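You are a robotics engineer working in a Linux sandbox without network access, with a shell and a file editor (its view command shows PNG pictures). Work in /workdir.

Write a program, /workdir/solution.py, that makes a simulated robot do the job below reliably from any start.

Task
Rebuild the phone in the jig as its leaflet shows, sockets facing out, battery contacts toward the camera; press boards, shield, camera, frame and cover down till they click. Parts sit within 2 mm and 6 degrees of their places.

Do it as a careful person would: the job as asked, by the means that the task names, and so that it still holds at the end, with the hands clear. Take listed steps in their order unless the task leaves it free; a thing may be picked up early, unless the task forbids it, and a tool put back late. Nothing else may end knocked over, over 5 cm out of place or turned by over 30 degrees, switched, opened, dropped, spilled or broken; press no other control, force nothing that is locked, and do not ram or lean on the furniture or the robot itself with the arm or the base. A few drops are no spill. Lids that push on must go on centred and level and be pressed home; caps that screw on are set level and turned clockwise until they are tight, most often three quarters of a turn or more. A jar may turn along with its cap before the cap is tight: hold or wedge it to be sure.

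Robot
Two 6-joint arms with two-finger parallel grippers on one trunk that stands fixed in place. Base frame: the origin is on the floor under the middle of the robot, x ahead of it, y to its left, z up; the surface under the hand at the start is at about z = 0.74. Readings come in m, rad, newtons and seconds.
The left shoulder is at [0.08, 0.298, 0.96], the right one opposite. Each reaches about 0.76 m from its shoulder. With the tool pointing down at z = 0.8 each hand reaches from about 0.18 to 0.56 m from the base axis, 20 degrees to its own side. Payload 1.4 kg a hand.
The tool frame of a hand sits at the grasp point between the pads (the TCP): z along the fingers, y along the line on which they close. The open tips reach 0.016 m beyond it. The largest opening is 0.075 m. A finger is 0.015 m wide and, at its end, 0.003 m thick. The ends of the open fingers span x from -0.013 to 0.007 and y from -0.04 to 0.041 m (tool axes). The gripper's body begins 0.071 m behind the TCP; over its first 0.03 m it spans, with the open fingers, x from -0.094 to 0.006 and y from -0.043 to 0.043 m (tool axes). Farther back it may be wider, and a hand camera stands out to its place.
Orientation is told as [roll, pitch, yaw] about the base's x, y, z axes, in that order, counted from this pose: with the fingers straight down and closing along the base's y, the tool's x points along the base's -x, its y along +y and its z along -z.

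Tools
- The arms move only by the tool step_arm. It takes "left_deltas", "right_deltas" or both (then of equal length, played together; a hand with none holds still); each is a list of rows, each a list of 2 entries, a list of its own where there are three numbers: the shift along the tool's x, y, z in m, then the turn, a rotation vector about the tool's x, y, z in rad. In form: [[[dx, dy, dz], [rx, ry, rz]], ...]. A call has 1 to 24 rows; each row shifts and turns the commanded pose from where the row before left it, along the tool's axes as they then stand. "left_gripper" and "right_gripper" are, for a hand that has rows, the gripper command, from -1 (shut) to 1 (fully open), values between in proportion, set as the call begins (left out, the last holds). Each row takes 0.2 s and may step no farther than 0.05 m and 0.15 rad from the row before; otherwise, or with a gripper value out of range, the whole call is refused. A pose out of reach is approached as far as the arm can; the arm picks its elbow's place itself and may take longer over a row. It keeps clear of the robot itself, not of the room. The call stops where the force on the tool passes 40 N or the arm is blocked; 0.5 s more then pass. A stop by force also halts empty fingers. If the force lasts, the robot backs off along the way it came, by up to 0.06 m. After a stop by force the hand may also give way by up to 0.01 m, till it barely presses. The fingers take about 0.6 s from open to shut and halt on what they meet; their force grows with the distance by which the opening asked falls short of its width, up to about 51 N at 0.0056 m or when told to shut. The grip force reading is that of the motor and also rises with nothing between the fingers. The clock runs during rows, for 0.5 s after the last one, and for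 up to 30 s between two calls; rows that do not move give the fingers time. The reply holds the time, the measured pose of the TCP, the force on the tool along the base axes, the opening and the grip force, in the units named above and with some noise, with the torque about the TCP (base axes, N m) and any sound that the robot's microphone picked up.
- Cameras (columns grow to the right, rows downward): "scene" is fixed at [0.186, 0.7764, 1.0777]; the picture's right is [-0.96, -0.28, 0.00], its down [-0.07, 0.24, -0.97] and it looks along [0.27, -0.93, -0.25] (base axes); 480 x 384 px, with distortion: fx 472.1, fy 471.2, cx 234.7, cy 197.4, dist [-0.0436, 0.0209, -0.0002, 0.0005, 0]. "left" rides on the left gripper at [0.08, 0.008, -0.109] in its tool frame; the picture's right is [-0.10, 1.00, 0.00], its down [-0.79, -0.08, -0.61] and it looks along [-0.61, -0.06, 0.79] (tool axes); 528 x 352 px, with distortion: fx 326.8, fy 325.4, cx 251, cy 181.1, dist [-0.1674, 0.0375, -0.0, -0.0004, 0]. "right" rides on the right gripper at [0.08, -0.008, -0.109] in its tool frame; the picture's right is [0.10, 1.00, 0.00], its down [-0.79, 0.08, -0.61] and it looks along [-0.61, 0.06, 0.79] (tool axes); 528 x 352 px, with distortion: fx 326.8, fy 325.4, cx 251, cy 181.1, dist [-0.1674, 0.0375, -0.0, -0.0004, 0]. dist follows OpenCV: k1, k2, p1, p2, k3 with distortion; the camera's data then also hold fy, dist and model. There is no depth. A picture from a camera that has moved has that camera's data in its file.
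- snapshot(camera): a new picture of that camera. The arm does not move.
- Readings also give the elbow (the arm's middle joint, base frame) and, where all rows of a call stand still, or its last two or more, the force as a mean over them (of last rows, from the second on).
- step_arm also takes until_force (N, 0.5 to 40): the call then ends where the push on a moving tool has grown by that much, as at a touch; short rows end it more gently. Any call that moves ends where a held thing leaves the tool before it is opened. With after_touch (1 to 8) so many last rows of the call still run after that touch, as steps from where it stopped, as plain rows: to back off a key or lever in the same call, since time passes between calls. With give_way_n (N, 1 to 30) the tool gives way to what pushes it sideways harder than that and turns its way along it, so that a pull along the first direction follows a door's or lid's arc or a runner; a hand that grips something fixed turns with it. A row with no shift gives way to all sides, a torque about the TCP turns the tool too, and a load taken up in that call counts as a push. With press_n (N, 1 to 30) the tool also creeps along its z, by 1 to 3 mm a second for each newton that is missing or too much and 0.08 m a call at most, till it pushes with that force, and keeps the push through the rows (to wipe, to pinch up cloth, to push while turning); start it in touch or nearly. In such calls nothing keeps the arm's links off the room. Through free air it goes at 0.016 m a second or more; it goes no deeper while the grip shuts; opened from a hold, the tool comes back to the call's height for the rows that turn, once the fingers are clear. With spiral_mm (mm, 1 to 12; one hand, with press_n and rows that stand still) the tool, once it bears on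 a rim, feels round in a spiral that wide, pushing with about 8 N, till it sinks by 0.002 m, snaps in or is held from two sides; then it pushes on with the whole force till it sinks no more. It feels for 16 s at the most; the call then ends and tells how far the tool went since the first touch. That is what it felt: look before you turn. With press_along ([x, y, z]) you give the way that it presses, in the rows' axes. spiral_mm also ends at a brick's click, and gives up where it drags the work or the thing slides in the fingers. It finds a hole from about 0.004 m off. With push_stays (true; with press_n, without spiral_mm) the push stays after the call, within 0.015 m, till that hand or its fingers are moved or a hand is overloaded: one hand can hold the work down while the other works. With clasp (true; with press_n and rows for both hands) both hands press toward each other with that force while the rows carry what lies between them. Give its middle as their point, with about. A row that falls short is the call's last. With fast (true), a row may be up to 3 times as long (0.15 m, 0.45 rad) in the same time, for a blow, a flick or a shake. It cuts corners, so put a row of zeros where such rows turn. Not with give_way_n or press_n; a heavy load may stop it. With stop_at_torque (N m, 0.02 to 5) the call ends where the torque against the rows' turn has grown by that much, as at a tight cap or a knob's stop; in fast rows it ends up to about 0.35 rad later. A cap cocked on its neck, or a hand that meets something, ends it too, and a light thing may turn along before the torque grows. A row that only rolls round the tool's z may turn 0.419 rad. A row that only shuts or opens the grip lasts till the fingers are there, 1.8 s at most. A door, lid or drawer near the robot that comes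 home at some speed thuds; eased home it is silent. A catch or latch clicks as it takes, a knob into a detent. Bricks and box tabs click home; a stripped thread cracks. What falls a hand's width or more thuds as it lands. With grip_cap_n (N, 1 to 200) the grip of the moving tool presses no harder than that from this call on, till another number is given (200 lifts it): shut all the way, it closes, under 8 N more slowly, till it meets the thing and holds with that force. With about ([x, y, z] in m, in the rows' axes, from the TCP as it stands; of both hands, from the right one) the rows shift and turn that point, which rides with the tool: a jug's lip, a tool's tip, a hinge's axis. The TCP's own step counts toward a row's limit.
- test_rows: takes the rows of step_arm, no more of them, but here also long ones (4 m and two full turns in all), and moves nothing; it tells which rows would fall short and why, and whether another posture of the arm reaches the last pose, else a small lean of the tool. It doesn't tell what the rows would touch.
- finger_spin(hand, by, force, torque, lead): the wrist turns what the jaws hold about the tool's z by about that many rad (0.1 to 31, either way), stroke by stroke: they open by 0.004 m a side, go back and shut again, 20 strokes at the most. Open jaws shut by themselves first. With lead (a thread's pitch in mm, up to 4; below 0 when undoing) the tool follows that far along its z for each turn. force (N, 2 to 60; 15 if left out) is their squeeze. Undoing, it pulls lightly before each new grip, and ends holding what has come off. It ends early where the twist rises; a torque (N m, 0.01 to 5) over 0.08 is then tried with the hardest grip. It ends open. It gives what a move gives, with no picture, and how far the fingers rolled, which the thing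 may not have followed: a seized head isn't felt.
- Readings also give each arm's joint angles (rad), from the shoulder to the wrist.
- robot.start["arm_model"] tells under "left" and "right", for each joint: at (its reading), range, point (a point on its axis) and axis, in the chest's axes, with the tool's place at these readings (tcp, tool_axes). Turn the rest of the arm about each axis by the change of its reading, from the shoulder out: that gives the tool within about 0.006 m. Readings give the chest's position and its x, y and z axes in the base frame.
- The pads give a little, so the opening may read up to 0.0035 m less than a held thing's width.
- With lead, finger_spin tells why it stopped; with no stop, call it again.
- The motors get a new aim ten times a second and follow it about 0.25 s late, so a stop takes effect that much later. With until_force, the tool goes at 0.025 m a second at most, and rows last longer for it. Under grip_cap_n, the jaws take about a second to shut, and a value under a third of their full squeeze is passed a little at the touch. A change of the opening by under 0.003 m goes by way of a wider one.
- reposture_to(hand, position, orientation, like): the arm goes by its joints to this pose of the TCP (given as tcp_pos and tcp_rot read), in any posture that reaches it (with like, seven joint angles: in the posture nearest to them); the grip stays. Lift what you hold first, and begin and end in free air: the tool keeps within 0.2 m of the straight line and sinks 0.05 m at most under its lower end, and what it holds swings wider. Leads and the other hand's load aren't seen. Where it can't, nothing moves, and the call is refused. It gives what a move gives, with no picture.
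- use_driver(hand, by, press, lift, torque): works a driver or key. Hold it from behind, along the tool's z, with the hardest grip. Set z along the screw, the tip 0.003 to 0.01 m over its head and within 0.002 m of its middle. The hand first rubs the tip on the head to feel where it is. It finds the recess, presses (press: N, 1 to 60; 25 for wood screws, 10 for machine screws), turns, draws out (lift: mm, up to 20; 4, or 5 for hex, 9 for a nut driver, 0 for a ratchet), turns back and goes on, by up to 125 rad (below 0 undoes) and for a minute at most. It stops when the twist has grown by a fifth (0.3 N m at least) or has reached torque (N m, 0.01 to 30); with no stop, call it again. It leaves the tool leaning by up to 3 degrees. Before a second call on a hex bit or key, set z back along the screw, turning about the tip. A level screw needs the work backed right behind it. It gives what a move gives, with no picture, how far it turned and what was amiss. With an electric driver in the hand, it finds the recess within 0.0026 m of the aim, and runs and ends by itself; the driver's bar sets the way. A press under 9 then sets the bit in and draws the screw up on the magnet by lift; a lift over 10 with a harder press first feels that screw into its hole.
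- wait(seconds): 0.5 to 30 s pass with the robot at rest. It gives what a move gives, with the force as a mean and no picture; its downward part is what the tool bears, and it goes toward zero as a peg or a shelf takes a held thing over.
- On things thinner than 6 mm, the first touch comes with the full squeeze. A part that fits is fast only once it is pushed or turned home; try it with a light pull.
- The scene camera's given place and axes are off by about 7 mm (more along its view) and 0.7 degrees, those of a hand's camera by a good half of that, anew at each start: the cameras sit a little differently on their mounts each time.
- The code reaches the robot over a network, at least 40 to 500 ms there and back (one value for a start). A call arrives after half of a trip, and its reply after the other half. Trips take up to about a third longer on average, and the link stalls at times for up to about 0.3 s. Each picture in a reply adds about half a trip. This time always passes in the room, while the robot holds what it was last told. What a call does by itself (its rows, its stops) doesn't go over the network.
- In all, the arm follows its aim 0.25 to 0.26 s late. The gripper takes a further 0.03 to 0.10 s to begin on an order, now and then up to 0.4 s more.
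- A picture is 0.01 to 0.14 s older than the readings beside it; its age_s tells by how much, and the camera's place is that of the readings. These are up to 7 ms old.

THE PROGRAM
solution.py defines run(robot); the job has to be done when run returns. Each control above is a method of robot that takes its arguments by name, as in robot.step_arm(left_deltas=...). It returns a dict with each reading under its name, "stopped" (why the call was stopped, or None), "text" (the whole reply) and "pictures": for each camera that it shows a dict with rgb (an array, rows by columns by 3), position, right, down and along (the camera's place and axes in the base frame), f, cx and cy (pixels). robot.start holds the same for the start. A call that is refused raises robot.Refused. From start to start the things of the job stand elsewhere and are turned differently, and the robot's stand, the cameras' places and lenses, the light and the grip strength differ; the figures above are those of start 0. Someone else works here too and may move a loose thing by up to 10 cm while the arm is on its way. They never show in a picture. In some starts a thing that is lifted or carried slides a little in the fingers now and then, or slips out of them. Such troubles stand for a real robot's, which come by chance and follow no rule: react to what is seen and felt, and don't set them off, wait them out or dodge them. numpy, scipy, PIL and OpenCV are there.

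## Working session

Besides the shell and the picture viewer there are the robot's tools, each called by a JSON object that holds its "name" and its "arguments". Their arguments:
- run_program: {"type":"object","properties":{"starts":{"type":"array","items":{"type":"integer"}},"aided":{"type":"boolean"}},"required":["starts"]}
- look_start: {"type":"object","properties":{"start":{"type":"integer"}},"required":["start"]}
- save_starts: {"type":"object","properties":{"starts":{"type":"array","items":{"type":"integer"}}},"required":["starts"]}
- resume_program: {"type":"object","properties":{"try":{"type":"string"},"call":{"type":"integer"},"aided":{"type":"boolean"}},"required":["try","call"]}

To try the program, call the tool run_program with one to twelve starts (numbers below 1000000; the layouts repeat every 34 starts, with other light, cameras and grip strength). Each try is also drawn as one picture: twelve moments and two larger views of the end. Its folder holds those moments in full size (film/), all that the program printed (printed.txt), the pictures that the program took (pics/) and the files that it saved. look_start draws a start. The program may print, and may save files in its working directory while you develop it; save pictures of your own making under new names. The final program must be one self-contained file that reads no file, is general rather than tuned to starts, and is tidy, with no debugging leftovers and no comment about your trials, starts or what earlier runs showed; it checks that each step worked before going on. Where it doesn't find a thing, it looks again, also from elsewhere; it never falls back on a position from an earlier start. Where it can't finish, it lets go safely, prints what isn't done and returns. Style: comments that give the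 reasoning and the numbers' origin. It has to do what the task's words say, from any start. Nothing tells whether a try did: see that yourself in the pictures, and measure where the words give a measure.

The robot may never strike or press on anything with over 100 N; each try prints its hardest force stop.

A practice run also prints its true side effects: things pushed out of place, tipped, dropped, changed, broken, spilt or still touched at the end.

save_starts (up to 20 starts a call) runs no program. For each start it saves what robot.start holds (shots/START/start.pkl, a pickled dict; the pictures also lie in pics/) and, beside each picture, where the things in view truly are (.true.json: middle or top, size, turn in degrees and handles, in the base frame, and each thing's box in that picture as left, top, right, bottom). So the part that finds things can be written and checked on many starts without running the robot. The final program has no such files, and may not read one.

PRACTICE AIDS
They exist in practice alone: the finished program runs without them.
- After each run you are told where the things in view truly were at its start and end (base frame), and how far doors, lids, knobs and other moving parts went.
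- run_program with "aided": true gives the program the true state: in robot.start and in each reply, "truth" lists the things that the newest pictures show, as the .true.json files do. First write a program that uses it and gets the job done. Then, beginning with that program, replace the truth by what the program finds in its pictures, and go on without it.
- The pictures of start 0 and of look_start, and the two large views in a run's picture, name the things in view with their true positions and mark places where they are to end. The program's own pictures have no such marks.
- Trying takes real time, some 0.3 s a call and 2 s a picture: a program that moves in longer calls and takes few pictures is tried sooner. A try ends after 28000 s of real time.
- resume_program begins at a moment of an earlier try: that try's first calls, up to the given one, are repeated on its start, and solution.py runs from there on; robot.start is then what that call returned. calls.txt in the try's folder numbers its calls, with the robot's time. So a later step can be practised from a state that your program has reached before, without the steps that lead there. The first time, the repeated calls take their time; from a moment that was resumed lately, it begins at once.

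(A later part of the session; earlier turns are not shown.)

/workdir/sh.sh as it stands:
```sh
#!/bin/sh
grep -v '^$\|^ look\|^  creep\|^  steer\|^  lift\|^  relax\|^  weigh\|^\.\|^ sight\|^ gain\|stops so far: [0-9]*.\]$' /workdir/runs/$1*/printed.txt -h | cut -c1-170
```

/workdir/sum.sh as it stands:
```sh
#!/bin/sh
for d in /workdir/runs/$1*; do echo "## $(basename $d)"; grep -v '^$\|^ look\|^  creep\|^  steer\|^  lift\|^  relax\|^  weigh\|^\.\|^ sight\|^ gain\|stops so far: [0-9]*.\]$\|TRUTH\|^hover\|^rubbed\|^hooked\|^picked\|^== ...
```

{"name": "run_program", "arguments": {"starts": [196,199,218,207,208,209,213,215,216,229,231,236], "aided": true}}

```text
start 196: the program ran to its end; ended at 1034 s after 877 calls; force stops 0; side effects: none; picture: runs/078_start196/film.png
truly, at the start (base frame, m): blue earphone socket middle [0.526, 0.243, 0.756], turned -83.0 degrees; round gold buzzer motor middle [0.538, 0.148, 0.756], turned -83.0 degrees; black ringer speaker middle [0.49, 0.16, 0.756], turned -83.0 degrees; slim black battery middle [0.439, -0.22, 0.757], turned 17.0 degrees; teal logic board middle [0.58, 0.24, 0.756], turned -83.0 degrees; silver shield cover middle [0.607, 0.163, 0.753], turned -83.0 degrees; square camera module middle [0.532, 0.196, 0.758], turned -83.0 degrees; green port board middle [0.482, 0.224, 0.756], turned -83.0 degrees; white middle frame middle [0.523, -0.145, 0.755], turned -73.0 degrees; red back cover middle [0.549, -0.234, 0.755], turned -73.0 degrees; cracked display middle [0.503, 0.403, 0.756], turned -90.0 degrees; black spares board middle [0.503, 0.403, 0.747], turned -90.0 degrees; white parts board middle [0.547, 0.189, 0.747], turned -83.0 degrees; white key mat middle [0.534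, 0.538, 0.778], turned -90.0 degrees; red scrap tray middle [0.628, 0.388, 0.75], turned -90.0 degrees; grey parts board middle [0.511, -0.197, 0.749], turned -73.0 degrees
truly, at the end (base frame, m): blue earphone socket middle [0.619, 0.015, 0.77], turned -90.0 degrees; round gold buzzer motor middle [0.619, -0.019, 0.77], turned -90.0 degrees; black ringer speaker middle [0.525, -0.017, 0.77], turned -90.0 degrees; slim black battery middle [0.557, 0.002, 0.77], turned -90.0 degrees; teal logic board middle [0.582, -0.002, 0.77], turned -90.0 degrees; silver shield cover middle [0.596, 0.009, 0.771], turned -90.0 degrees; green port board middle [0.525, 0.008, 0.77], turned -89.0 degrees; white middle frame middle [0.573, -0.002, 0.77], turned -90.0 degrees; red back cover middle [0.573, -0.002, 0.773], turned -90.0 degrees; black spares board middle [0.503, 0.403, 0.747], turned -90.0 degrees; grey parts board middle [0.511, -0.197, 0.749], turned -73.0 degrees; white parts board middle [0.547, 0.189, 0.747], turned -83.0 degrees

start 199: the program ran to its end; ended at 796 s after 810 calls; force stops 0; side effects: none; picture: runs/078_start199/film.png
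truly, at the start (base frame, m): blue earphone socket middle [0.502, 0.258, 0.756], turned -61.0 degrees; round gold buzzer motor middle [0.548, 0.174, 0.756], turned -61.0 degrees; black ringer speaker middle [0.499, 0.167, 0.756], turned -61.0 degrees; slim black battery middle [0.514, -0.13, 0.757], turned 17.0 degrees; teal logic board middle [0.553, 0.275, 0.756], turned -61.0 degrees; silver shield cover middle [0.606, 0.212, 0.753], turned -61.0 degrees; square camera module middle [0.525, 0.216, 0.758], turned -61.0 degrees; green port board middle [0.468, 0.223, 0.756], turned -61.0 degrees; white middle frame middle [0.6, -0.056, 0.755], turned -73.0 degrees; red back cover middle [0.624, -0.145, 0.755], turned -73.0 degrees; white parts board middle [0.541, 0.215, 0.747], turned -61.0 degrees; cracked display middle [0.503, 0.453, 0.756], turned -90.0 degrees; black spares board middle [0.503, 0.453, 0.747], turned -90.0 degrees; stripped grey chassis middle [0.573, 0.048, 0.767], turned -90.0 degrees; red scrap tray middle [0.628, 0.438, 0.75], turned -90.0 degrees
truly, at the end (base frame, m): blue earphone socket middle [0.616, 0.073, 0.772], turned -85.0 degrees; black ringer speaker middle [0.524, 0.034, 0.771], turned -85.0 degrees; slim black battery middle [0.555, 0.054, 0.772], turned -85.0 degrees; teal logic board middle [0.58, 0.052, 0.772], turned -85.0 degrees; silver shield cover middle [0.593, 0.065, 0.773], turned -82.0 degrees; square camera module middle [0.617, 0.056, 0.772], turned -85.0 degrees; green port board middle [0.522, 0.058, 0.772], turned -85.0 degrees; white middle frame middle [0.571, 0.052, 0.772], turned -85.0 degrees; red back cover middle [0.571, 0.052, 0.775], turned -85.0 degrees; white parts board middle [0.541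, 0.215, 0.747], turned -61.0 degrees

start 218: the program ran to its end; ended at 1000 s after 917 calls; force stops 0; side effects: none; picture: runs/078_start218/film.png
truly, at the start (base frame, m): blue earphone socket middle [0.454, 0.184, 0.756], turned -62.0 degrees; round gold buzzer motor middle [0.499, 0.099, 0.756], turned -62.0 degrees; black ringer speaker middle [0.45, 0.094, 0.756], turned -62.0 degrees; slim black battery middle [0.407, -0.221, 0.757], turned 8.0 degrees; teal logic board middle [0.506, 0.201, 0.756], turned -62.0 degrees; silver shield cover middle [0.558, 0.138, 0.753], turned -62.0 degrees; square camera module middle [0.476, 0.142, 0.758], turned -62.0 degrees; green port board middle [0.42, 0.15, 0.756], turned -62.0 degrees; white middle frame middle [0.502, -0.161, 0.755], turned -82.0 degrees; red back cover middle [0.513, -0.253, 0.755], turned -82.0 degrees; white parts board middle [0.492, 0.141, 0.747], turned -62.0 degrees; cracked display middle [0.503, 0.353, 0.756], turned -90.0 degrees; black spares board middle [0.503, 0.353, 0.747], turned -90.0 degrees; grey parts board middle [0.482, -0.211, 0.749], turned -82.0 degrees
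truly, at the end (base frame, m): blue earphone socket middle [0.619, -0.034, 0.77], turned -89.0 degrees; round gold buzzer motor middle [0.619, -0.069, 0.77], turned -77.0 degrees; slim black battery middle [0.557, -0.047, 0.77], turned -90.0 degrees; teal logic board middle [0.582, -0.052, 0.77], turned -90.0 degrees; silver shield cover middle [0.596, -0.041, 0.771], turned -90.0 degrees; square camera module middle [0.619, -0.052, 0.771], turned -90.0 degrees; green port board middle [0.525, -0.041, 0.77], turned -90.0 degrees; white middle frame middle [0.573, -0.052, 0.77], turned -90.0 degrees; red back cover middle [0.573, -0.052, 0.773], turned -90.0 degrees; cracked display middle [0.503, 0.353, 0.756], turned -90.0 degrees; black spares board middle [0.503, 0.353, 0.747], turned -90.0 degrees; grey parts board middle [0.482, -0.211, 0.749], turned -82.0 degrees; white parts board middle [0.493, 0.141, 0.747], turned -62.0 degrees

start 207: the program ran to its end; ended at 967 s after 748 calls; force stops 0; side effects: none; picture: runs/078_start207/film.png
truly, at the start (base frame, m): blue earphone socket middle [0.535, 0.149, 0.756], turned -102.0 degrees; round gold buzzer motor middle [0.515, 0.055, 0.756], turned -102.0 degrees; black ringer speaker middle [0.474, 0.082, 0.756], turned -102.0 degrees; slim black battery middle [0.433, -0.29, 0.757], turned 31.0 degrees; teal logic board middle [0.585, 0.128, 0.756], turned -102.0 degrees; silver shield cover middle [0.585, 0.047, 0.753], turned -102.0 degrees; square camera module middle [0.525, 0.102, 0.758], turned -102.0 degrees; green port board middle [0.487, 0.145, 0.756], turned -102.0 degrees; white middle frame middle [0.498, -0.198, 0.755], turned -59.0 degrees; red back cover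 middle [0.543, -0.278, 0.755], turned -59.0 degrees; grey parts board middle [0.498, -0.252, 0.749], turned -59.0 degrees; stripped grey chassis middle [0.573, -0.052, 0.767], turned -90.0 degrees; white parts board middle [0.537, 0.092, 0.747], turned -102.0 degrees; cracked display middle [0.503, 0.353, 0.756], turned -90.0 degrees; black spares board middle [0.503, 0.353, 0.747], turned -90.0 degrees; red scrap tray middle [0.628, 0.338, 0.75], turned -90.0 degrees
truly, at the end (base frame, m): blue earphone socket middle [0.619, -0.035, 0.77], turned -90.0 degrees; round gold buzzer motor middle [0.619, -0.069, 0.77], turned -83.0 degrees; black ringer speaker middle [0.525, -0.067, 0.77], turned -90.0 degrees; slim black battery middle [0.557, -0.048, 0.77], turned -90.0 degrees; teal logic board middle [0.582, -0.052, 0.77], turned -90.0 degrees; silver shield cover middle [0.596, -0.041, 0.771], turned -89.0 degrees; green port board middle [0.525, -0.042, 0.77], turned -89.0 degrees; white middle frame middle [0.573, -0.052, 0.77], turned -90.0 degrees; red back cover middle [0.573, -0.052, 0.773], turned -90.0 degrees; cracked display middle [0.503, 0.353, 0.756], turned -90.0 degrees; black spares board middle [0.503, 0.353, 0.747], turned -90.0 degrees; grey parts board middle [0.498, -0.252, 0.749], turned -59.0 degrees

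start 208: the program ran to its end; ended at 997 s after 882 calls; force stops 0; side effects: none; picture: runs/078_start208/film.png
truly, at the start (base frame, m): blue earphone socket middle [0.488, 0.155, 0.756], turned -78.0 degrees; round gold buzzer motor middle [0.508, 0.061, 0.756], turned -78.0 degrees; black ringer speaker middle [0.459, 0.069, 0.756], turned -78.0 degrees; slim black battery middle [0.397, -0.278, 0.757], turned 38.0 degrees; teal logic board middle [0.543, 0.156, 0.756], turned -78.0 degrees; silver shield cover middle [0.575, 0.081, 0.753], turned -78.0 degrees; square camera module middle [0.498, 0.108, 0.758], turned -78.0 degrees; green port board middle [0.446, 0.132, 0.756], turned -78.0 degrees; white middle frame middle [0.449, -0.178, 0.755], turned -52.0 degrees; red back cover middle [0.504, -0.252, 0.755], turned -52.0 degrees; grey parts board middle [0.456, -0.231, 0.749], turned -52.0 degrees; white key mat middle [0.534, 0.488, 0.778], turned -90.0 degrees; stripped grey chassis middle [0.573, -0.052, 0.767], turned -90.0 degrees; cracked display middle [0.503, 0.353, 0.756], turned -90.0 degrees; black spares board middle [0.503, 0.353, 0.747], turned -90.0 degrees; orange front cover middle [0.558, 0.488, 0.776], turned -90.0 degrees
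truly, at the end (base frame, m): blue earphone socket middle [0.619, -0.035, 0.77], turned -89.0 degrees; round gold buzzer motor middle [0.619, -0.069, 0.77], turned -100.0 degrees; teal logic board middle [0.582, -0.052, 0.77], turned -90.0 degrees; silver shield cover middle [0.596, -0.041, 0.771], turned -89.0 degrees; square camera module middle [0.619, -0.052, 0.771], turned -88.0 degrees; green port board middle [0.525, -0.042, 0.77], turned -90.0 degrees; white middle frame middle [0.573, -0.052, 0.77], turned -90.0 degrees; red back cover middle [0.573, -0.052, 0.773], turned -90.0 degrees; grey parts board middle [0.456, -0.231, 0.749], turned -52.0 degrees; black spares board middle [0.503, 0.353, 0.747], turned -90.0 degrees; orange front cover middle [0.558, 0.488, 0.776], turned -90.0 degrees; white parts board middle [0.513, 0.103, 0.747], turned -78.0 degrees

start 209: the program ran to its end; ended at 960 s after 781 calls; force stops 0; side effects: none; picture: runs/078_start209/film.png
truly, at the start (base frame, m): blue earphone socket middle [0.546, 0.3, 0.756], turned -123.0 degrees; round gold buzzer motor middle [0.494, 0.219, 0.756], turned -123.0 degrees; black ringer speaker middle [0.465, 0.259, 0.756], turned -123.0 degrees; slim black battery middle [0.504, -0.107, 0.757], turned -30.0 degrees; teal logic board middle [0.585, 0.262, 0.756], turned -123.0 degrees; silver shield cover middle [0.556, 0.186, 0.753], turned -123.0 degrees; square camera module middle [0.52, 0.26, 0.758], turned -123.0 degrees; green port board middle [0.5, 0.313, 0.756], turned -123.0 degrees; white middle frame middle [0.616, -0.119, 0.755], turned -120.0 degrees; red back cover middle [0.568, -0.198, 0.755], turned -120.0 degrees; white parts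 board middle [0.527, 0.245, 0.747], turned -123.0 degrees; cracked display middle [0.503, 0.453, 0.756], turned -90.0 degrees; black spares board middle [0.503, 0.453, 0.747], turned -90.0 degrees; stripped grey chassis middle [0.573, 0.048, 0.767], turned -90.0 degrees; grey parts board middle [0.569, -0.145, 0.749], turned -120.0 degrees; red scrap tray middle [0.628, 0.438, 0.75], turned -90.0 degrees
truly, at the end (base frame, m): blue earphone socket middle [0.619, 0.065, 0.77], turned -90.0 degrees; round gold buzzer motor middle [0.619, 0.031, 0.77], turned -64.0 degrees; black ringer speaker middle [0.525, 0.034, 0.77], turned -90.0 degrees; slim black battery middle [0.557, 0.052, 0.77], turned -90.0 degrees; teal logic board middle [0.582, 0.048, 0.77], turned -90.0 degrees; silver shield cover middle [0.596, 0.059, 0.771], turned -90.0 degrees; green port board middle [0.525, 0.058, 0.77], turned -91.0 degrees; white middle frame middle [0.573, 0.048, 0.77], turned -90.0 degrees; red back cover middle [0.573, 0.048, 0.773], turned -90.0 degrees; cracked display middle [0.503, 0.453, 0.756], turned -90.0 degrees; black spares board middle [0.503, 0.453, 0.747], turned -90.0 degrees; white parts board middle [0.527, 0.245, 0.747], turned -123.0 degrees

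start 213: the program ran to its end; ended at 1015 s after 848 calls; force stops 0; side effects: none; picture: runs/078_start213/film.png
truly, at the start (base frame, m): blue earphone socket middle [0.536, 0.137, 0.756], turned -104.0 degrees; round gold buzzer motor middle [0.512, 0.044, 0.756], turned -104.0 degrees; black ringer speaker middle [0.472, 0.072, 0.756], turned -104.0 degrees; slim black battery middle [0.431, -0.288, 0.757], turned 3.0 degrees; teal logic board middle [0.585, 0.114, 0.756], turned -104.0 degrees; silver shield cover middle [0.582, 0.032, 0.753], turned -104.0 degrees; square camera module middle [0.524, 0.09, 0.758], turned -104.0 degrees; green port board middle [0.488, 0.134, 0.756], turned -104.0 degrees; white middle frame middle [0.532, -0.237, 0.755], turned -87.0 degrees; red back cover middle [0.534, -0.329, 0.755], turned -87.0 degrees; stripped grey chassis middle [0.523, -0.102, 0.767], turned -90.0 degrees; grey parts board middle [0.507, -0.284, 0.749], turned -87.0 degrees; white key mat middle [0.484, 0.438, 0.778], turned -90.0 degrees; orange front cover middle [0.508, 0.438, 0.776], turned -90.0 degrees; green keypad phone body middle [0.508, 0.438, 0.771], turned -90.0 degrees; new display middle [0.532, 0.438, 0.776], turned -90.0 degrees
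truly, at the end (base frame, m): round gold buzzer motor middle [0.569, -0.119, 0.77], turned -77.0 degrees; slim black battery middle [0.507, -0.098, 0.77], turned -90.0 degrees; teal logic board middle [0.532, -0.102, 0.77], turned -90.0 degrees; silver shield cover middle [0.546, -0.091, 0.771], turned -88.0 degrees; square camera module middle [0.569, -0.102, 0.771], turned -90.0 degrees; green port board middle [0.475, -0.092, 0.77], turned -90.0 degrees; white middle frame middle [0.523, -0.102, 0.77], turned -90.0 degrees; red back cover middle [0.523, -0.102, 0.773], turned -90.0 degrees; cracked display middle [0.453, 0.303, 0.756], turned -90.0 degrees; black spares board middle [0.453, 0.303, 0.747], turned -90.0 degrees; white key mat middle [0.484, 0.438, 0.778], turned -90.0 degrees; orange front cover middle [0.508, 0.438, 0.776], turned -90.0 degrees; green keypad phone body middle [0.508, 0.438, 0.771], turned -90.0 degrees; grey parts board middle [0.507, -0.284, 0.749], turned -87.0 degrees; red scrap tray middle [0.578, 0.288, 0.75], turned -90.0 degrees; stripped grey chassis middle [0.523, -0.102, 0.767], turned -90.0 degrees

start 215: the program ran to its end; ended at 969 s after 883 calls; force stops 0; side effects: none; picture: runs/078_start215/film.png
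truly, at the start (base frame, m): blue earphone socket middle [0.54, 0.157, 0.756], turned -88.0 degrees; round gold buzzer motor middle [0.543, 0.061, 0.756], turned -88.0 degrees; black ringer speaker middle [0.496, 0.078, 0.756], turned -88.0 degrees; slim black battery middle [0.466, -0.296, 0.757], turned 34.0 degrees; teal logic board middle [0.594, 0.149, 0.756], turned -88.0 degrees; silver shield cover middle [0.613, 0.07, 0.753], turned -88.0 degrees; square camera module middle [0.541, 0.109, 0.758], turned -88.0 degrees; green port board middle [0.494, 0.142, 0.756], turned -88.0 degrees; white middle frame middle [0.525, -0.2, 0.755], turned -56.0 degrees; red back cover middle [0.575, -0.277, 0.755], turned -56.0 degrees; stripped grey chassis middle [0.573, -0.052, 0.767], turned -90.0 degrees; grey parts board middle [0.528, -0.253, 0.749], turned -56.0 degrees; cracked display middle [0.503, 0.353, 0.756], turned -90.0 degrees; black spares board middle [0.503, 0.353, 0.747], turned -90.0 degrees; white parts board middle [0.556, 0.102, 0.747], turned -88.0 degrees
truly, at the end (base frame, m): blue earphone socket middle [0.619, -0.035, 0.77], turned -90.0 degrees; round gold buzzer motor middle [0.619, -0.069, 0.77], turned -90.0 degrees; slim black battery middle [0.557, -0.048, 0.77], turned -90.0 degrees; teal logic board middle [0.582, -0.052, 0.77], turned -90.0 degrees; silver shield cover middle [0.596, -0.041, 0.771], turned -90.0 degrees; square camera module middle [0.619, -0.052, 0.771], turned -90.0 degrees; green port board middle [0.525, -0.042, 0.77], turned -90.0 degrees; white middle frame middle [0.573, -0.052, 0.77], turned -90.0 degrees; red back cover middle [0.573, -0.052, 0.773], turned -90.0 degrees; grey parts board middle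 [0.528, -0.253, 0.749], turned -56.0 degrees

start 216: the program ran to its end; ended at 511 s after 299 calls; force stops 0; side effects: none; picture: runs/078_start216/film.png
truly, at the start (base frame, m): blue earphone socket middle [0.426, 0.176, 0.756], turned -76.0 degrees; round gold buzzer motor middle [0.45, 0.083, 0.756], turned -76.0 degrees; black ringer speaker middle [0.401, 0.089, 0.756], turned -76.0 degrees; slim black battery middle [0.393, -0.195, 0.757], turned -27.0 degrees; teal logic board middle [0.48, 0.179, 0.756], turned -76.0 degrees; silver shield cover middle [0.516, 0.106, 0.753], turned -76.0 degrees; square camera module middle [0.438, 0.129, 0.758], turned -76.0 degrees; green port board middle [0.385, 0.151, 0.756], turned -76.0 degrees; white middle frame middle [0.506, -0.201, 0.755], turned -117.0 degrees; red back cover middle [0.462, -0.282, 0.755], turned -117.0 degrees; white key mat middle [0.534, 0.488, 0.778], turned -90.0 degrees; cracked display middle [0.503, 0.353, 0.756], turned -90.0 degrees; grey parts board middle [0.461, -0.23, 0.749], turned -117.0 degrees; orange front cover middle [0.558, 0.488, 0.776], turned -90.0 degrees; black spares board middle [0.503, 0.353, 0.747], turned -90.0 degrees; green keypad phone body middle [0.558, 0.488, 0.771], turned -90.0 degrees
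truly, at the end (base frame, m): blue earphone socket middle [0.426, 0.176, 0.756], turned -76.0 degrees; round gold buzzer motor middle [0.64, -0.169, 0.742], turned -66.0 degrees; black ringer speaker middle [0.401, 0.089, 0.756], turned -76.0 degrees; slim black battery middle [0.393, -0.195, 0.757], turned -27.0 degrees; teal logic board middle [0.582, -0.052, 0.77], turned -90.0 degrees; silver shield cover middle [0.596, -0.041, 0.771], turned -89.0 degrees; square camera module middle [0.619, -0.052, 0.771], turned -90.0 degrees; green port board middle [0.385, 0.151, 0.756], turned -76.0 degrees; white middle frame middle [0.506, -0.201, 0.755], turned -117.0 degrees; red back cover middle [0.462, -0.282, 0.755], turned -117.0 degrees; stripped grey chassis middle [0.573, -0.052, 0.767], turned -90.0 degrees; grey parts board middle [0.461, -0.23, 0.749], turned -117.0 degrees; white parts board middle [0.453, 0.125, 0.747], turned -76.0 degrees; phone rebuild leaflet middle [0.856, -0.07, 0.873], turned -92.0 degrees; cracked display middle [0.503, 0.353, 0.756], turned -90.0 degrees; black spares board middle [0.503, 0.353, 0.747], turned -90.0 degrees

start 229: the program ran to its end; ended at 810 s after 714 calls; force stops 0; side effects: none; picture: runs/078_start229/film.png
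truly, at the start (base frame, m): blue earphone socket middle [0.452, 0.309, 0.756], turned -69.0 degrees; round gold buzzer motor middle [0.487, 0.219, 0.756], turned -69.0 degrees; black ringer speaker middle [0.438, 0.219, 0.756], turned -69.0 degrees; slim black battery middle [0.445, -0.07, 0.757], turned -27.0 degrees; teal logic board middle [0.506, 0.319, 0.756], turned -69.0 degrees; silver shield cover middle [0.55, 0.25, 0.753], turned -69.0 degrees; square camera module middle [0.47, 0.264, 0.758], turned -69.0 degrees; green port board middle [0.414, 0.279, 0.756], turned -69.0 degrees; white middle frame middle [0.558, -0.074, 0.755], turned -117.0 degrees; red back cover middle [0.515, -0.156, 0.755], turned -117.0 degrees; white parts board middle [0.486, 0.262, 0.747], turned -69.0 degrees; cracked display middle [0.503, 0.503, 0.756], turned -90.0 degrees; grey parts board middle [0.513, -0.104, 0.749], turned -117.0 degrees; black spares board middle [0.503, 0.503, 0.747], turned -90.0 degrees; stripped grey chassis middle [0.573, 0.098, 0.767], turned -90.0 degrees
truly, at the end (base frame, m): square camera module middle [0.619, 0.098, 0.771], turned -89.0 degrees; white middle frame middle [0.573, 0.098, 0.77], turned -90.0 degrees; red back cover middle [0.573, 0.098, 0.773], turned -90.0 degrees; white parts board middle [0.486, 0.262, 0.747], turned -69.0 degrees; cracked display middle [0.503, 0.503, 0.756], turned -90.0 degrees; black spares board middle [0.503, 0.503, 0.747], turned -90.0 degrees; grey parts board middle [0.513, -0.104, 0.749], turned -117.0 degrees

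start 231: the program ran to its end; ended at 711 s after 598 calls; force stops 0; side effects: none; picture: runs/078_start231/film.png
truly, at the start (base frame, m): blue earphone socket middle [0.486, 0.204, 0.756], turned -79.0 degrees; round gold buzzer motor middle [0.504, 0.109, 0.756], turned -79.0 degrees; black ringer speaker middle [0.456, 0.118, 0.756], turned -79.0 degrees; slim black battery middle [0.42, -0.23, 0.757], turned -12.0 degrees; teal logic board middle [0.541, 0.204, 0.756], turned -79.0 degrees; silver shield cover middle [0.572, 0.128, 0.753], turned -79.0 degrees; square camera module middle [0.495, 0.156, 0.758], turned -79.0 degrees; green port board middle [0.444, 0.181, 0.756], turned -79.0 degrees; white middle frame middle [0.531, -0.207, 0.755], turned -102.0 degrees; red back cover middle [0.51, -0.296, 0.755], turned -102.0 degrees; grey parts board middle [0.495, -0.246, 0.749], turned -102.0 degrees; stripped grey chassis middle [0.573, -0.052, 0.767], turned -90.0 degrees; white parts board middle [0.511, 0.151, 0.747], turned -79.0 degrees; cracked display middle [0.503, 0.353, 0.756], turned -90.0 degrees; black spares board middle [0.503, 0.353, 0.747], turned -90.0 degrees
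truly, at the end (base frame, m): round gold buzzer motor middle [0.619, -0.069, 0.77], turned -92.0 degrees; slim black battery middle [0.557, -0.047, 0.77], turned -90.0 degrees; teal logic board middle [0.582, -0.052, 0.77], turned -90.0 degrees; silver shield cover middle [0.596, -0.041, 0.771], turned -89.0 degrees; square camera module middle [0.619, -0.052, 0.771], turned -90.0 degrees; green port board middle [0.525, -0.042, 0.77], turned -92.0 degrees; white middle frame middle [0.573, -0.052, 0.77], turned -90.0 degrees; red back cover middle [0.573, -0.052, 0.773], turned -90.0 degrees; cracked display middle [0.503, 0.353, 0.756], turned -90.0 degrees; black spares board middle [0.503, 0.353, 0.747], turned -90.0 degrees; grey parts board middle [0.495, -0.246, 0.749], turned -102.0 degrees; white parts board middle [0.511, 0.151, 0.747], turned -79.0 degrees

start 236: the program ran to its end; ended at 879 s after 701 calls; force stops 0; side effects: none; picture: runs/078_start236/film.png
truly, at the start (base frame, m): blue earphone socket middle [0.474, 0.345, 0.756], turned -100.0 degrees; round gold buzzer motor middle [0.457, 0.251, 0.756], turned -100.0 degrees; black ringer speaker middle [0.415, 0.276, 0.756], turned -100.0 degrees; slim black battery middle [0.389, -0.057, 0.757], turned -9.0 degrees; teal logic board middle [0.525, 0.326, 0.756], turned -100.0 degrees; silver shield cover middle [0.527, 0.245, 0.753], turned -100.0 degrees; square camera module middle [0.466, 0.298, 0.758], turned -100.0 degrees; green port board middle [0.426, 0.339, 0.756], turned -100.0 degrees; white middle frame middle [0.498, -0.028, 0.755], turned -99.0 degrees; red back cover middle [0.482, -0.118, 0.755], turned -99.0 degrees; white parts board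 middle [0.478, 0.288, 0.747], turned -100.0 degrees; grey parts board middle [0.464, -0.069, 0.749], turned -99.0 degrees; cracked display middle [0.503, 0.503, 0.756], turned -90.0 degrees; black spares board middle [0.503, 0.503, 0.747], turned -90.0 degrees; stripped grey chassis middle [0.573, 0.098, 0.767], turned -90.0 degrees
truly, at the end (base frame, m): slim black battery middle [0.558, 0.103, 0.77], turned -90.0 degrees; white middle frame middle [0.573, 0.098, 0.77], turned -90.0 degrees; red back cover middle [0.533, 0.0, 0.753], turned -82.0 degrees; grey parts board middle [0.464, -0.069, 0.749], turned -99.0 degrees; stripped grey chassis middle [0.573, 0.098, 0.767], turned -90.0 degrees; white parts board middle [0.478, 0.288, 0.747], turned -100.0 degrees; phone rebuild leaflet middle [0.826, 0.064, 0.873], turned -92.0 degrees
```

```bash
cd /workdir; ./sum.sh 078
```

```text
## 078_start196
pick[6] logic l45 snap[47] OK:logic; pick[62] shield l40 NUDGE[114] snap[128] OK:shield; pick[141] buzzer l50 no good hold of the buzzer RECOVER[164] 18.5 pick[168] buzzer l50 the buzzer does not go in there RECOVER[261] 9.799999999999999 the buzzer does not go in there RECOVER[327] 9.799999999999999 SETDOWN[346] pick[366] buzzer r45 OK:buzzer 0.3,6.4; pick[415] camera l45 snap[449] OK:camera; OK:buzzer 0.1,6.6; pick[472] earphone l50 TAMP[492] OK:buzzer 0.6,0.3; OK:earphone 0.5,0.2; pick[564] port l25 snap[597] OK:port; pick[606] speaker l30 OK:speaker 0.4,0.3; pick[667] frame r35 NUDGE[728] snap[740] OK:frame; pick[748] battery r30 OK:battery 0.6,0.7; pick[798] cover r35 snap[866] OK:cover; POPPED 0 missing [] END calls 877 real 1450 
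## 078_start199
pick[3] logic l35 snap[37] OK:logic; pick[46] shield l30 NUDGE[97] snap[120] OK:shield; pick[128] buzzer l40 OK:buzzer 0.4,6.8; pick[177] camera l40 snap[242] OK:camera; OK:buzzer 0.4,6.7; pick[256] earphone l40 TAMP[276] OK:buzzer 0.5,0.3; OK:earphone 0.1,0.5; pick[415] port l20 snap[479] OK:port; pick[488] speaker l20 OK:speaker 0.3,0.2; pick[547] frame r40 NUDGE[637] snap[644] OK:frame; pick[656] battery r40 OK:battery 1.0,1.1; pick[701] cover r45 snap[799] OK:cover; POPPED 0 missing [] END calls 810 real 1307 
## 078_start207
pick[6] logic l50 snap[41] OK:logic; pick[50] shield l50 NUDGE[105] snap[123] OK:shield; pick[132] buzzer r40 NUDGE[206] OK:buzzer 0.2,6.1; pick[247] camera l50 snap[296] OK:camera; OK:buzzer 0.2,0.8; pick[309] earphone l50 TAMP[326] OK:buzzer 0.8,0.4; OK:earphone 0.7,0.3; pick[375] port l35 snap[414] OK:port; pick[423] speaker l40 OK:speaker 0.4,0.2; pick[463] frame r30 NUDGE[519] snap[540] OK:frame; pick[548] battery right -90 20 SETDOWN[566] pick[580] battery r30 NUDGE[632] OK:battery 0.5,1.1; pick[663] cover r30 snap[736] OK:cover; POPPED 0 missing [] END calls 748 real 1362 
## 078_start208
pick[6] logic l50 snap[38] OK:logic; pick[47] shield l45 NUDGE[94] snap[114] OK:shield; pick[122] buzzer r40 OK:buzzer 0.2,6.6; pick[175] camera r40 NUDGE[248] snap[265] OK:camera; OK:buzzer 0.1,6.4; pick[277] earphone r45 TAMP[298] OK:buzzer 0.6,0.8; the earphone does not go in there RECOVER[414] 8.0 the earphone does not go in there RECOVER[485] 8.0 OK:earphone 0.5,0.8; pick[524] port l30 snap[576] OK:port; pick[585] speaker r20 OK:speaker 0.2,0.6; pick[646] frame r25 NUDGE[705] snap[721] OK:frame; pick[730] battery right -90 20 SETDOWN[746] pick[762] battery r25 OK:battery 0.4,1.7; pick[803] cover r25 snap[872] OK:cover; POPPED 0 missing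 [] END calls 882 real 1517 
## 078_start209
pick[3] logic l40 snap[34] OK:logic; pick[43] shield l35 pick[108] shield l35 NUDGE[153] snap[178] OK:shield; pick[186] buzzer l45 no good hold of the buzzer RECOVER[200] 18.700000000000003 pick[203] buzzer l45 OK:buzzer 0.1,6.4; pick[282] camera l45 snap[336] OK:camera; OK:buzzer 0.1,6.5; pick[350] earphone l45 TAMP[367] OK:buzzer 0.6,0.8; OK:earphone 0.4,0.3; pick[454] port l20 snap[495] OK:port; pick[504] speaker l25 OK:speaker 0.3,0.2; pick[542] frame r45 NUDGE[618] snap[634] OK:frame; pick[643] battery r45 OK:battery 0.5,1.4; pick[690] cover r45 snap[769] OK:cover; POPPED 0 missing [] END calls 781 real 1355 
## 078_start213
pick[6] logic l50 SETDOWN[30]    [49] t=84.3 stopped in row 2 (left hand): the arm was blocked; the commanded pose is now the measured one [ stopped in row 2 (left hand): the arm was blocked; the commanded pose is now the measured one RECOVER[49] 15.2 SETDOWN[52]    [53] t=89.2 stopped in row 5 (left hand): the held thing left the tool; the commanded pose is now the measu stopped in row 5 (left hand): the held thing left the tool; the commanded pose is now the measured one RECOVER[53] 12.200000000000001 SEARCH[53] FOUND[58] [485.3 -82.3 767.8   1.5   0.7 -90.6] pick[58] logic r20 snap[84] OK:logic; pick[93] shield r50 NUDGE[168] snap[179] OK:shield; pick[189] buzzer r35 OK:buzzer 0.4,0.9; pick[260] camera r50 snap[327] OK:camera; OK:buzzer 0.2,6.3; pick[340] earphone l50 the earphone is not where it was RECOVER[344] 17.0 SEARCH[344] FOUND[346] [ 550.3  135.8  753.2    0.4   -0.5 -106.2] pick[346] earphone l50 SETDOWN[361] pick[384] earphone r25 TAMP[399] OK:buzzer 0.4,0.2; OK:earphone 0.3,0.7; pick[469] port l40 snap[511] OK:port; pick[520] speaker r30 OK:speaker 0.1,0.1; pick[566] frame r20 NUDGE[625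] snap[648] OK:frame; pick[657] battery r20 OK:battery 0.2,1.4; pick[755] cover r20 snap[837] OK:cover; POPPED 0 missing [] END calls 848 real 1453 
## 078_start215
pick[6] logic l50 snap[40] OK:logic; pick[49] shield l50 NUDGE[98] snap[111] OK:shield; pick[120] buzzer r40 OK:buzzer 0.3,6.5; pick[198] camera r50 snap[240] OK:camera; OK:buzzer 0.3,6.8; pick[253] earphone l50 TAMP[275] OK:buzzer 0.8,0.2; SETDOWN[305] pick[319] earphone r40 SETDOWN[346] pick[363] earphone r40 OK:earphone 0.4,0.7; pick[428] port l35 snap[458] OK:port; pick[467] speaker r30 OK:speaker 0.5,0.2; pick[531] frame r25 snap[572] OK:frame; pick[581] battery right -90 20 SETDOWN[601] pick[617] battery r25 pick[682] battery r25 OK:battery 0.3,1.6; pick[806] cover r25 snap[872] OK:cover; POPPED 0 missing [] END calls 883 real 1422 
## 078_start216
pick[6] logic r50    [32] t=70.4 stopped in row 15 (right hand): the held thing left the tool; the commanded pose is now the mea stopped in row 15 (right hand): the held thing left the tool; the commanded pose is now the measured one RECOVER[32] 12.200000000000001 SEARCH[32] FOUND[38] [586.6 -33.8 768.8   0.2  -1.6 -84.1] pick[38] logic r35 snap[73] OK:logic; pick[82] shield r40 NUDGE[142] snap[151] OK:shield; pick[159] buzzer r40 OK:buzzer 0.3,0.5; pick[208] camera r40 snap[250] OK:camera; the buzzer is not in its place RECOVER[267] 74.5 SEARCH[267] FOUND[299] [627.9 -59.9 768.    0.6  -3.1 -85.8] SEARCH[299] Traceback (most recent call last):   File "/workdir/devh.py", line 164, in main     if m: J.install(m[0])           ~~~~~~~~~^^^^^^   File "/workdir/devh.py", line 107, in g     r=f(self,*a,**k)   File "/workdir/prog.py", line 1887, in install     if not (self.bench.search(part) or self.bench.search(part)):                                        ~~~~~~~~~~~~~~~~~^^^^^^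   File "/workdir/devh.py", line 107, in g     r=f(self,*a,**k)   File "/workdir/devh.py", line 106, in g     if before: before(self,*a,**k)                ~~~~~~^^^^^^^^^^^^^   File "/workdir/devh.py", line 140, in cnt2     if cnt2.n>MAXSEARCH: raise RuntimeError('too many searches')                          ^^^^^^^^^^^^^^^^^^^^^^^^^^^^^^^^^^^^^^^ RuntimeError: too many searches POPPED 0 missing ['buzzer', 'earphone', 'port', 'speaker', 'frame', 'battery', 'cover'] END calls 299 real 821 
## 078_start218
pick[6] logic l50 no good hold of the logic RECOVER[21] 20.1 pick[25] logic l50 snap[60] OK:logic; pick[70] shield l45 snap[118] pop[120] OK:shield; Something has popped; pressing the logic again. Something has popped; pressing the shield again. snap[168] pick[175] buzzer r45 OK:buzzer 0.5,6.7; pick[232] camera r40 SETDOWN[266] pick[291] camera r40 NUDGE[337] snap[361] OK:camera; OK:buzzer 0.2,6.7; pick[373] earphone r45 TAMP[401] OK:buzzer 0.5,0.7; OK:earphone 0.1,0.6; pick[465] port l30 snap[503] OK:port; pick[512] speaker r25 NUDGE[602] pick[629] speaker r20 OK:speaker 0.1,0.6; pick[688] frame r30 NUDGE[748] snap[768] OK:frame; pick[777] battery r30 OK:battery 0.3,1.2; pick[823] cover r30 snap[907] OK:cover; POPPED 0 missing [] END calls 917 real 1453 
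## 078_start229
pick[3] logic l30 snap[38] OK:logic; pick[47] shield l25 snap[97] OK:shield; pick[108] buzzer l35 OK:buzzer 0.1,0.7; pick[178] camera l30 snap[221] OK:camera; OK:buzzer 0.1,0.8; pick[234] earphone l35 TAMP[249] OK:buzzer 0.5,0.5; OK:earphone 0.2,0.2; pick[301] port l20 snap[337] OK:port; pick[346] speaker l20 OK:speaker 0.5,0.2; pick[430] frame l30 NUDGE[500] snap[522] OK:frame; pick[530] battery left -90 20 OK:battery 0.8,1.4; pick[608] cover l35 snap[704] OK:cover; POPPED 0 missing [] END calls 714 real 1173 
## 078_start231
pick[6] logic l50 snap[38] OK:logic; pick[47] shield l50 NUDGE[97] snap[111] OK:shield; pick[120] buzzer r40 OK:buzzer 0.3,6.5; pick[174] camera r45 snap[216] OK:camera; OK:buzzer 0.3,6.6; pick[229] earphone l50 TAMP[247] OK:earphone 0.1,0.3; pick[277] port l35 snap[318] OK:port; pick[327] speaker r30 OK:speaker 0.3,0.3; pick[382] frame r30 NUDGE[450] snap[463] OK:frame; pick[471] battery r25 pop[499] snap[504] OK:battery 0.3,2.3; pick[516] cover r30 snap[588] OK:cover; POPPED 0 missing [] END calls 598 real 1079 
## 078_start236
pick[3] logic l30 snap[30] OK:logic; pick[39] shield l30 NUDGE[94] snap[105] OK:shield; pick[114] buzzer l40 OK:buzzer 0.1,6.5; pick[174] camera l40 snap[231] OK:camera; OK:buzzer 0.1,6.5; pick[244] earphone l40 TAMP[262] OK:buzzer 0.5,0.2; OK:earphone 0.4,0.2; pick[353] port l20 snap[419] OK:port; pick[428] speaker l20 OK:speaker 0.4,0.2; pick[475] frame l30 NUDGE[530] snap[549] OK:frame; pick[558] battery r50 OK:battery 0.4,1.0; pick[635] cover l35    [652] t=804.7 stopped in row 10 (left hand): the held thing left the tool; the commanded pose is now the me stopped in row 10 (left hand): the held thing left the tool; the commanded pose is now the measured one RECOVER[652] 55.4 SEARCH[652] FOUND[654] [531.4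   2.9 744.7  -9.5 -11.6 -78.6] pick[654] cover l30 the cover is not where it was RECOVER[660] 67.0 SEARCH[664] FOUND[666] [549.8   2.3 749.8 -13.7 -11.5 -81.7] pick[666] cover l30 no good hold of the cover RECOVER[682] 67.0 pick[685] cover l30 the cover is not where it was RECOVER[697] 67.0 SEARCH[701] Traceback (most recent call last):   File "/workdir/devh.py", line 164, in main     if m: J.install(m[0])           ~~~~~~~~~^^^^^^   File "/workdir/devh.py", line 107, in g     r=f(self,*a,**k)   File "/workdir/prog.py", line 1887, in install     if not (self.bench.search(part) or self.bench.search(part)):             ~~~~~~~~~~~~~~~~~^^^^^^   File "/workdir/devh.py", line 107, in g     r=f(self,*a,**k)   File "/workdir/devh.py", line 106, in g     if before: before(self,*a,**k)                ~~~~~~^^^^^^^^^^^^^   File "/workdir/devh.py", line 140, in cnt2     if cnt2.n>MAXSEARCH: raise RuntimeError('too many searches')                          ^^^^^^^^^^^^^^^^^^^^^^^^^^^^^^^^^^^^^^^ RuntimeError: too many searches POPPED 0 missing ['cover'] END calls 701 real 1248 
```

```bash
cd /workdir; ./sh.sh 078_start199 | grep 'TRUTH' | awk '{print $1,$2,$(NF-3),$(NF-2),$(NF-1),$NF}' | tr '\n' ';'; echo; ./sh.sh 078_start231 | sed -n '/^===== earphone/,/^===== port/p;/^===== batt/,$p'; grep -v '^$' runs/078_start216/printed.txt | sed -n '/^===== buzzer/,/^SEARCH.299/p' | grep -v 'weigh\|creep\|^ gain' | cut -c1-220 | sed -n '/^rubbed/,$p' | head -80
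```

```text
TRUTH[46] logic [0.573, 0.048, 0.767] -90.0;TRUTH[97] shield [0.573, 0.048, 0.767] -90.0;TRUTH[128] shield [0.573, 0.048, 0.767] -90.0;TRUTH[177] buzzer [0.573, 0.048, 0.767] -90.0;TRUTH[252] camera [0.573, 0.048, 0.767] -90.0;TRUTH[252] buzzer [0.573, 0.048, 0.767] -90.0;TRUTH[256] buzzer [0.573, 0.048, 0.767] -90.0;TRUTH[276] buzzer [0.573, 0.048, 0.767] -90.0;TRUTH[322] buzzer [0.573, 0.048, 0.767] -90.0;TRUTH[415] earphone [0.573, 0.048, 0.767] -90.0;TRUTH[415] buzzer [0.573, 0.048, 0.767] -90.0;TRUTH[488] port [0.573, 0.048, 0.767] -90.0;TRUTH[488] buzzer [0.573, 0.048, 0.767] -90.0;TRUTH[547] speaker [0.573, 0.048, 0.767] -90.0;TRUTH[547] buzzer [0.573, 0.048, 0.767] -90.0;TRUTH[637] frame [0.573, 0.048, 0.767] -90.0;TRUTH[637] buzzer [0.573, 0.048, 0.767] -90.0;TRUTH[656] frame [0.573, 0.048, 0.767] -90.0;TRUTH[656] buzzer [0.573, 0.048, 0.767] -90.0;TRUTH[701] battery [0.573, 0.048, 0.767] -90.0;TRUTH[701] buzzer [0.573, 0.048, 0.767] -90.0;TRUTH[809] cover [0.571, 0.052, 0.769] -85.0;TRUTH[809] buzzer [0.571, 0.052, 0.769] -85.0;
===== earphone socket
pick[229] earphone socket left 0 50
picked[247] tip [-0.   0.2  2.3] rot [-0.2 -0.  -0. ] 7.8
TAMP[247]
   TRUTH[247] buzzer xy [-0.1 -0.7] yaw -2.0 tilt 7 [0.767, 0.773] chassis [0.573, -0.052, 0.767] -90.0
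hover[247]  edge [-270.8 -131.1   11.1    1.    -0.6   11.4] F [-0.4  0.  -2.6] tips [-0.   0.2  2.3] 7.8
TAMPED[247]
hover[260]  edge [ 0.2  0.1  2.6 -0.5  0.3  0.2] F [ 0.7 -0.6  0.6] tips [0.  0.2 2.2] 7.8
rubbed[268]  edge [-0.1 -0.2  0.1 -0.1  0.2  0.2] F [-4.6  3.4  1.8] tips [-0.   0.2  2.2] 7.8
INSPECT[277] earphone socket [ 0.1 -0.1  0.   0.1 -0.3 -0. ] sd [0.3 0.3 0.1 0.8 0.9 1.6] False 0
   TRUTH[277] earphone socket xy [-0.4 -0.4] yaw 0.0 tilt 0 [0.767, 0.772] chassis [0.573, -0.052, 0.767] -90.0
   TRUTH[277] buzzer xy [-0.1 -0.7] yaw -2.0 tilt 7 [0.767, 0.773] chassis [0.573, -0.052, 0.767] -90.0
The earphone socket lies 0.1 mm and 0.3 degrees off its place.
===== port board
===== battery
pick[471] battery right 0 25
picked[488] tip [ 0.  -0.6  2.5] rot [0.1 0.  0.3] 38.9
hover[497]  edge [-0.4 -0.4 10.7 -0.3  0.  -0. ] F [0.6 0.4 1.9] tips [-0.  -0.4  2.4] 38.9
   [499] t=608.3  ['heard: pop']
   [504] t=612.3  ['heard: snap']
rubbed[507]  edge [-0.5 -0.3  3.9  0.4 -0.3 -0.1] F [-3.4 -1.3  1.5] tips [-0.  -0.4  2.4] 38.9
INSPECT[516] battery [-0.   0.3  0.   2.3  0.1  0.1] sd [0.2 0.2 0.1 0.2 0.4 0.4] False 0
   TRUTH[516] battery xy [-0.6  0.7] yaw 0.0 tilt 0 [0.767, 0.774] chassis [0.573, -0.052, 0.767] -90.0
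   TRUTH[516] buzzer xy [-0.1  0.3] yaw -3.0 tilt 5 [0.767, 0.773] chassis [0.573, -0.052, 0.767] -90.0
The battery lies 0.3 mm and 2.3 degrees off its place.
===== cover
pick[516] cover right 0 30
picked[531] tip [-0.  -0.6  1.6] rot [ 0.4  0.9 -0.7] 58.0
hover[540]  edge [-0.   3.3  6.2 -6.4 -0.4 -0.2] F [0.7 0.  0.8] tips [ -0.1 -28.4   1.4] 58.0
   [588] t=696.0  ['heard: snap']
hooked[588]  edge [-0.1 -0.8 -5.5 -3.4 -0.  -0.1] F [-7.7 -4.6  1.6] tips [ -0.3 -27.9   0.8] 58.2
INSPECT[597] cover [ 0.5 -0.5  0.  -0.5 -0.1  0.2] sd [0.1 0.1 0.2 0.1 0.2 0.1] True 0
   TRUTH[597] cover xy [-0.1  0.1] yaw 0.0 tilt 0 [0.771, 0.775] chassis [0.573, -0.052, 0.767] -90.0
   TRUTH[597] buzzer xy [-0.1 -0.7] yaw -2.0 tilt 4 [0.768, 0.773] chassis [0.573, -0.052, 0.767] -90.0
The cover has clicked in.
POPPED 0 missing []
END calls 598 real 1079
rubbed[199]  edge [ 0.   0.3  0.2 -1.2  0.2 -0.2] F [-0.4  0.1  2.1] tips [-0.1  0.4  1.2] 9.9
  lift[204] F2.4 (0.7 0.5 0.8|-2.1) (-0.7 -0.6 1.3|-1.3) (4.6 1.9 17.4|-1.1) (1.4 0.2 28.6|-1.6)
 look[206] r 0.3s lag0.2 q0.67 d [ 0.3  0.1 -0.1  0.2  0.   0. ] jig0.55 cha0.68 buz0.78 fin0.75
 look[208] r 0.3s lag0.3 q0.71 d [-0.1  0.6  0.  -0.   0.  -0.1] jig0.52 cha0.74 buz0.86 fin0.84
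INSPECT[208] buzzer [-0.2  0.3  0.1  0.2  0.5  0. ] sd [0.2 0.2 0.1 0.8 0.9 2. ] False 0
   TRUTH[208] buzzer xy [-0.1  0.3] yaw 0.0 tilt 1 [0.768, 0.773] chassis [0.573, -0.052, 0.767] -90.0
The buzzer lies 0.3 mm and 0.5 degrees off its place.
===== camera
.ck 208 t=284.2 real=470
pick[208] camera right 0 40
 look[210] r 0.2s lag0.3 q0.77 d [-0.  -0.8  0.2 -0.  -0.1 -0. ] whi0.79 cam0.57 ear0.77 por0.71 spe0.93 fin0.75
 look[218] r 0.2s lag0.2 q0.69 d [ 0.3 -0.3  0.3 -0.   0.1 -0.1] whi0.64 cam0.56 ear0.83 por0.62 spe0.92 fin0.73
 look[226] r 0.2s lag0.2 q0.65 d [ 0.2 -0.   0.1  0.   0.  -0. ] whi0.57 cam0.57 ear0.89 por0.64 spe0.92 fin0.73
 look[228] r 0.2s lag0.3 q0.65 d [ 0.1 -0.   0.1  0.  -0.   0. ] whi0.58 cam0.50 ear0.86 por0.64 spe0.92 fin0.79
  lift[232] F1.5 (-0.0 -0.6 0.5|-1.1) (0.6 -0.5 2.5|-1.3) (3.0 2.4 13.7|-1.4) (1.7 0.8 30.7|-1.6)
picked[232] tip [-0.  -0.2  2.1] rot [-0.4  0.2  0. ] 11.1
.ck 232 t=309.4 real=510
 look[234] r 0.2s lag0.4 q0.63 d [ 0.8 -1.2  0.5 -0.   0.1 -0.1] jig0.61 cha0.64 fin0.80 cam0.68
.look[234]  edge [ 2.1  4.1 52.1  1.3  0.4 -0.9] F [-5.1 -2.9  0.3] tips [ 0.  -0.3  2. ] 11.1
 look[239] r 0.3s lag0.3 q0.70 d [-0.2 -0.5 -0.5 -0.   0.  -0. ] jig0.64 cha0.70 fin0.78 cam0.57
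.look[239]  edge [ 0.1 -0.4  9.  -0.4  0.4  0.3] F [3.6 1.5 0.4] tips [ 0.  -0.3  2. ] 11.1
 look[243] r 0.4s lag0.5 q0.69 d [ 0.3  0.5  0.1  0.  -0.   0. ] jig0.56 cha0.70 fin0.79 cam0.56
.look[243]  edge [-0.7  0.   2.8 -0.7  0.3  0.4] F [-7.4 -4.3  1.4] tips [ 0.  -0.3  2.1] 11.1
hover[243]  edge [-0.7  0.   2.8 -0.7  0.3  0.4] F [-7.4 -4.3  1.4] tips [ 0.  -0.3  2.1] 11.1
 look[249] r 0.3s lag0.3 q0.69 d [-0.1  0.1 -0.2  0.  -0.1  0.1] jig0.60 cha0.70 fin0.77 cam0.59
.look[249]  edge [-0.7  0.3  1.  -1.   0.4  0.4] F [3.9 1.8 1.2] tips [-0.  -0.3  2.1] 11.1
  steer[249] (-0.7 0.0 2.8|3.7 -7.7 1.4) (-0.5 0.0 2.7|1.9 -1.8 -0.1) (-0.6 0.4 2.6|2.3 -4.7 1.9) (-0.4 0.3 2.0|0.7 0.1 1.2) (-0.4 0.3 1.3|0.0 1.7 1.0) (-0.9 0.3 1.2|-1.5 4.0 1.2)
   [250] t=325.8  ['heard: snap']
  steer[250] (-0.7 0.3 1.0|-1.5 4.0 1.2) (0.1 0.5 -0.0|3.1 -5.5 0.8)
rubbed[250]  edge [ 0.1  0.5 -0.  -1.   0.2  0. ] F [-5.2 -3.5  0.8] tips [-0.  -0.3  2.1] 11.1
  lift[255] F-0.6 (-0.2 -0.3 0.6|-0.6) (0.9 0.4 2.1|-1.6) (4.2 1.9 14.2|-1.4) (1.4 0.6 25.9|-2.0)
 look[257] r 0.3s lag0.5 q0.72 d [ 0.2 -0.  -0.3 -0.  -0.   0. ] jig0.65 cha0.72 cam0.77 fin0.76
 look[259] r 0.3s lag0.5 q0.69 d [-0.2  0.2  0.4  0.1 -0.   0. ] jig0.48 cha0.72 cam0.73 fin0.80
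INSPECT[259] camera [ 0.   0.2 -0.   0.1 -0.6  0.8] sd [0.2 0.3 0.2 1.1 1.2 1.3] True 0
   TRUTH[259] camera xy [-0.  -0.1] yaw 0.0 tilt 0 [0.767, 0.775] chassis [0.573, -0.052, 0.767] -90.0
   TRUTH[259] buzzer xy [99.9 20.3] yaw 24.0 tilt 180 [0.74, 0.745] chassis [0.573, -0.052, 0.767] -90.0
The camera has clicked in.
 look[261] r 0.4s lag0.4 q0.65 d [-0.2  0.5 -0.5  0.1  0.   0. ] jig0.62 cha0.67 buz0.17 fin0.76
 look[263] r 0.6s lag0.4 q0.70 d [-0.  -0.1  0.1 -0.  -0.1  0. ] jig0.52 cha0.73 buz0.10 fin0.85
 look[265] r 0.5s lag0.4 q0.71 d [-0.   0.7 -0.4  0.2  0.1  0. ] jig0.31 cha0.77 buz0.28 fin0.78
 look[267] r 0.3s lag0.3 q0.75 d [ 0.1  0.5  0.   0.  -0.   0. ] jig0.62 cha0.77 buz0.38 fin0.80
INSPECT[267] buzzer [-0.1  0.6  0.3  2.4 -1.7 -0.1] sd [0.4 0.7 0.5 2.8 3.2 3. ] False 0
   TRUTH[267] buzzer xy [99.9 20.3] yaw 24.0 tilt 180 [0.74, 0.745] chassis [0.573, -0.052, 0.767] -90.0
the buzzer is not in its place
RECOVER[267] 74.5
   TRUTH[267] camera xy [-0.  -0.1] yaw 0.0 tilt 0 [0.767, 0.775] chassis [0.573, -0.052, 0.767] -90.0
===== buzzer
.ck 267 t=349.7 real=568
SEARCH[267]
 look[269] r 0.3s lag0.5 q0.70 d [ 0.5 -0.6 -0.1 -0.   0.2 -0.1] jig0.64 cha0.70 fin0.75
 look[271] r 0.4s lag0.4 q0.70 d [ 0.1  0.5  0.5  0.  -0.1 -0. ] jig0.49 cha0.73 fin0.81
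 look[273] r 0.4s lag0.2 q0.67 d [-0.3 -0.4 -0.5 -0.  -0.  -0.1] jig0.50 cha0.71 fin0.84
 look[275] r 0.2s lag0.1 q0.67 d [ 0.4 -0.7 -1.4 -0.   0.  -0. ] jig0.66 cha0.68 fin0.74
 look[278] l 0.6s lag0.5 q0.74 d [ 1.4 10.9 -4.9  1.9 -0.   0.7] jig0.52 cha0.76 fin0.81
 look[281] r 0.3s lag0.4 q0.80 d [-0.1  1.6  0.  -0.1 -0.2 -0. ] jig0.65 cha0.82 fin0.83
 look[283] r 0.3s lag0.4 q0.69 d [-0.5  0.9 -0.9  0.  -0.   0. ] jig0.42 cha0.72 fin0.75
 look[286] l 0.1s lag0.1 q0.72 d [ 1.3  1.3 -0.  -0.3  0.2 -0. ] whi0.72 fin0.75
 look[289] r 0.2s lag0.1 q0.70 d [ 1.8  1.3  0.3  0.2 -0.   0.1] gre0.33 fra0.86 cov0.78 fin0.78
 look[292] l 0.1s lag0.6 q0.71 d [-0.2 -0.7 -1.1  0.   0.1 -0.1] jig0.71 fin0.74
 look[295] r 0.1s lag0.4 q0.75 d [0.2 0.8 0.2 0.  0.  0. ] jig0.75 fin0.79
 look[297] r 0.3s lag0.2 q0.71 d [ 0.9  0.6 -0.4 -0.1 -0.2  0. ] jig0.67 cha0.73 fin0.73
 look[299] r 0.3s lag0.1 q0.72 d [-0.4  0.1  0.5  0.2 -0.  -0. ] jig0.55 cha0.75 fin0.78
FOUND[299] [627.9 -59.9 768.    0.6  -3.1 -85.8]
   TRUTH[299] buzzer xy [99.9 20.3] yaw 24.0 tilt 180 [0.74, 0.745] chassis [0.573, -0.052, 0.767] -90.0
SEARCH[299]
```

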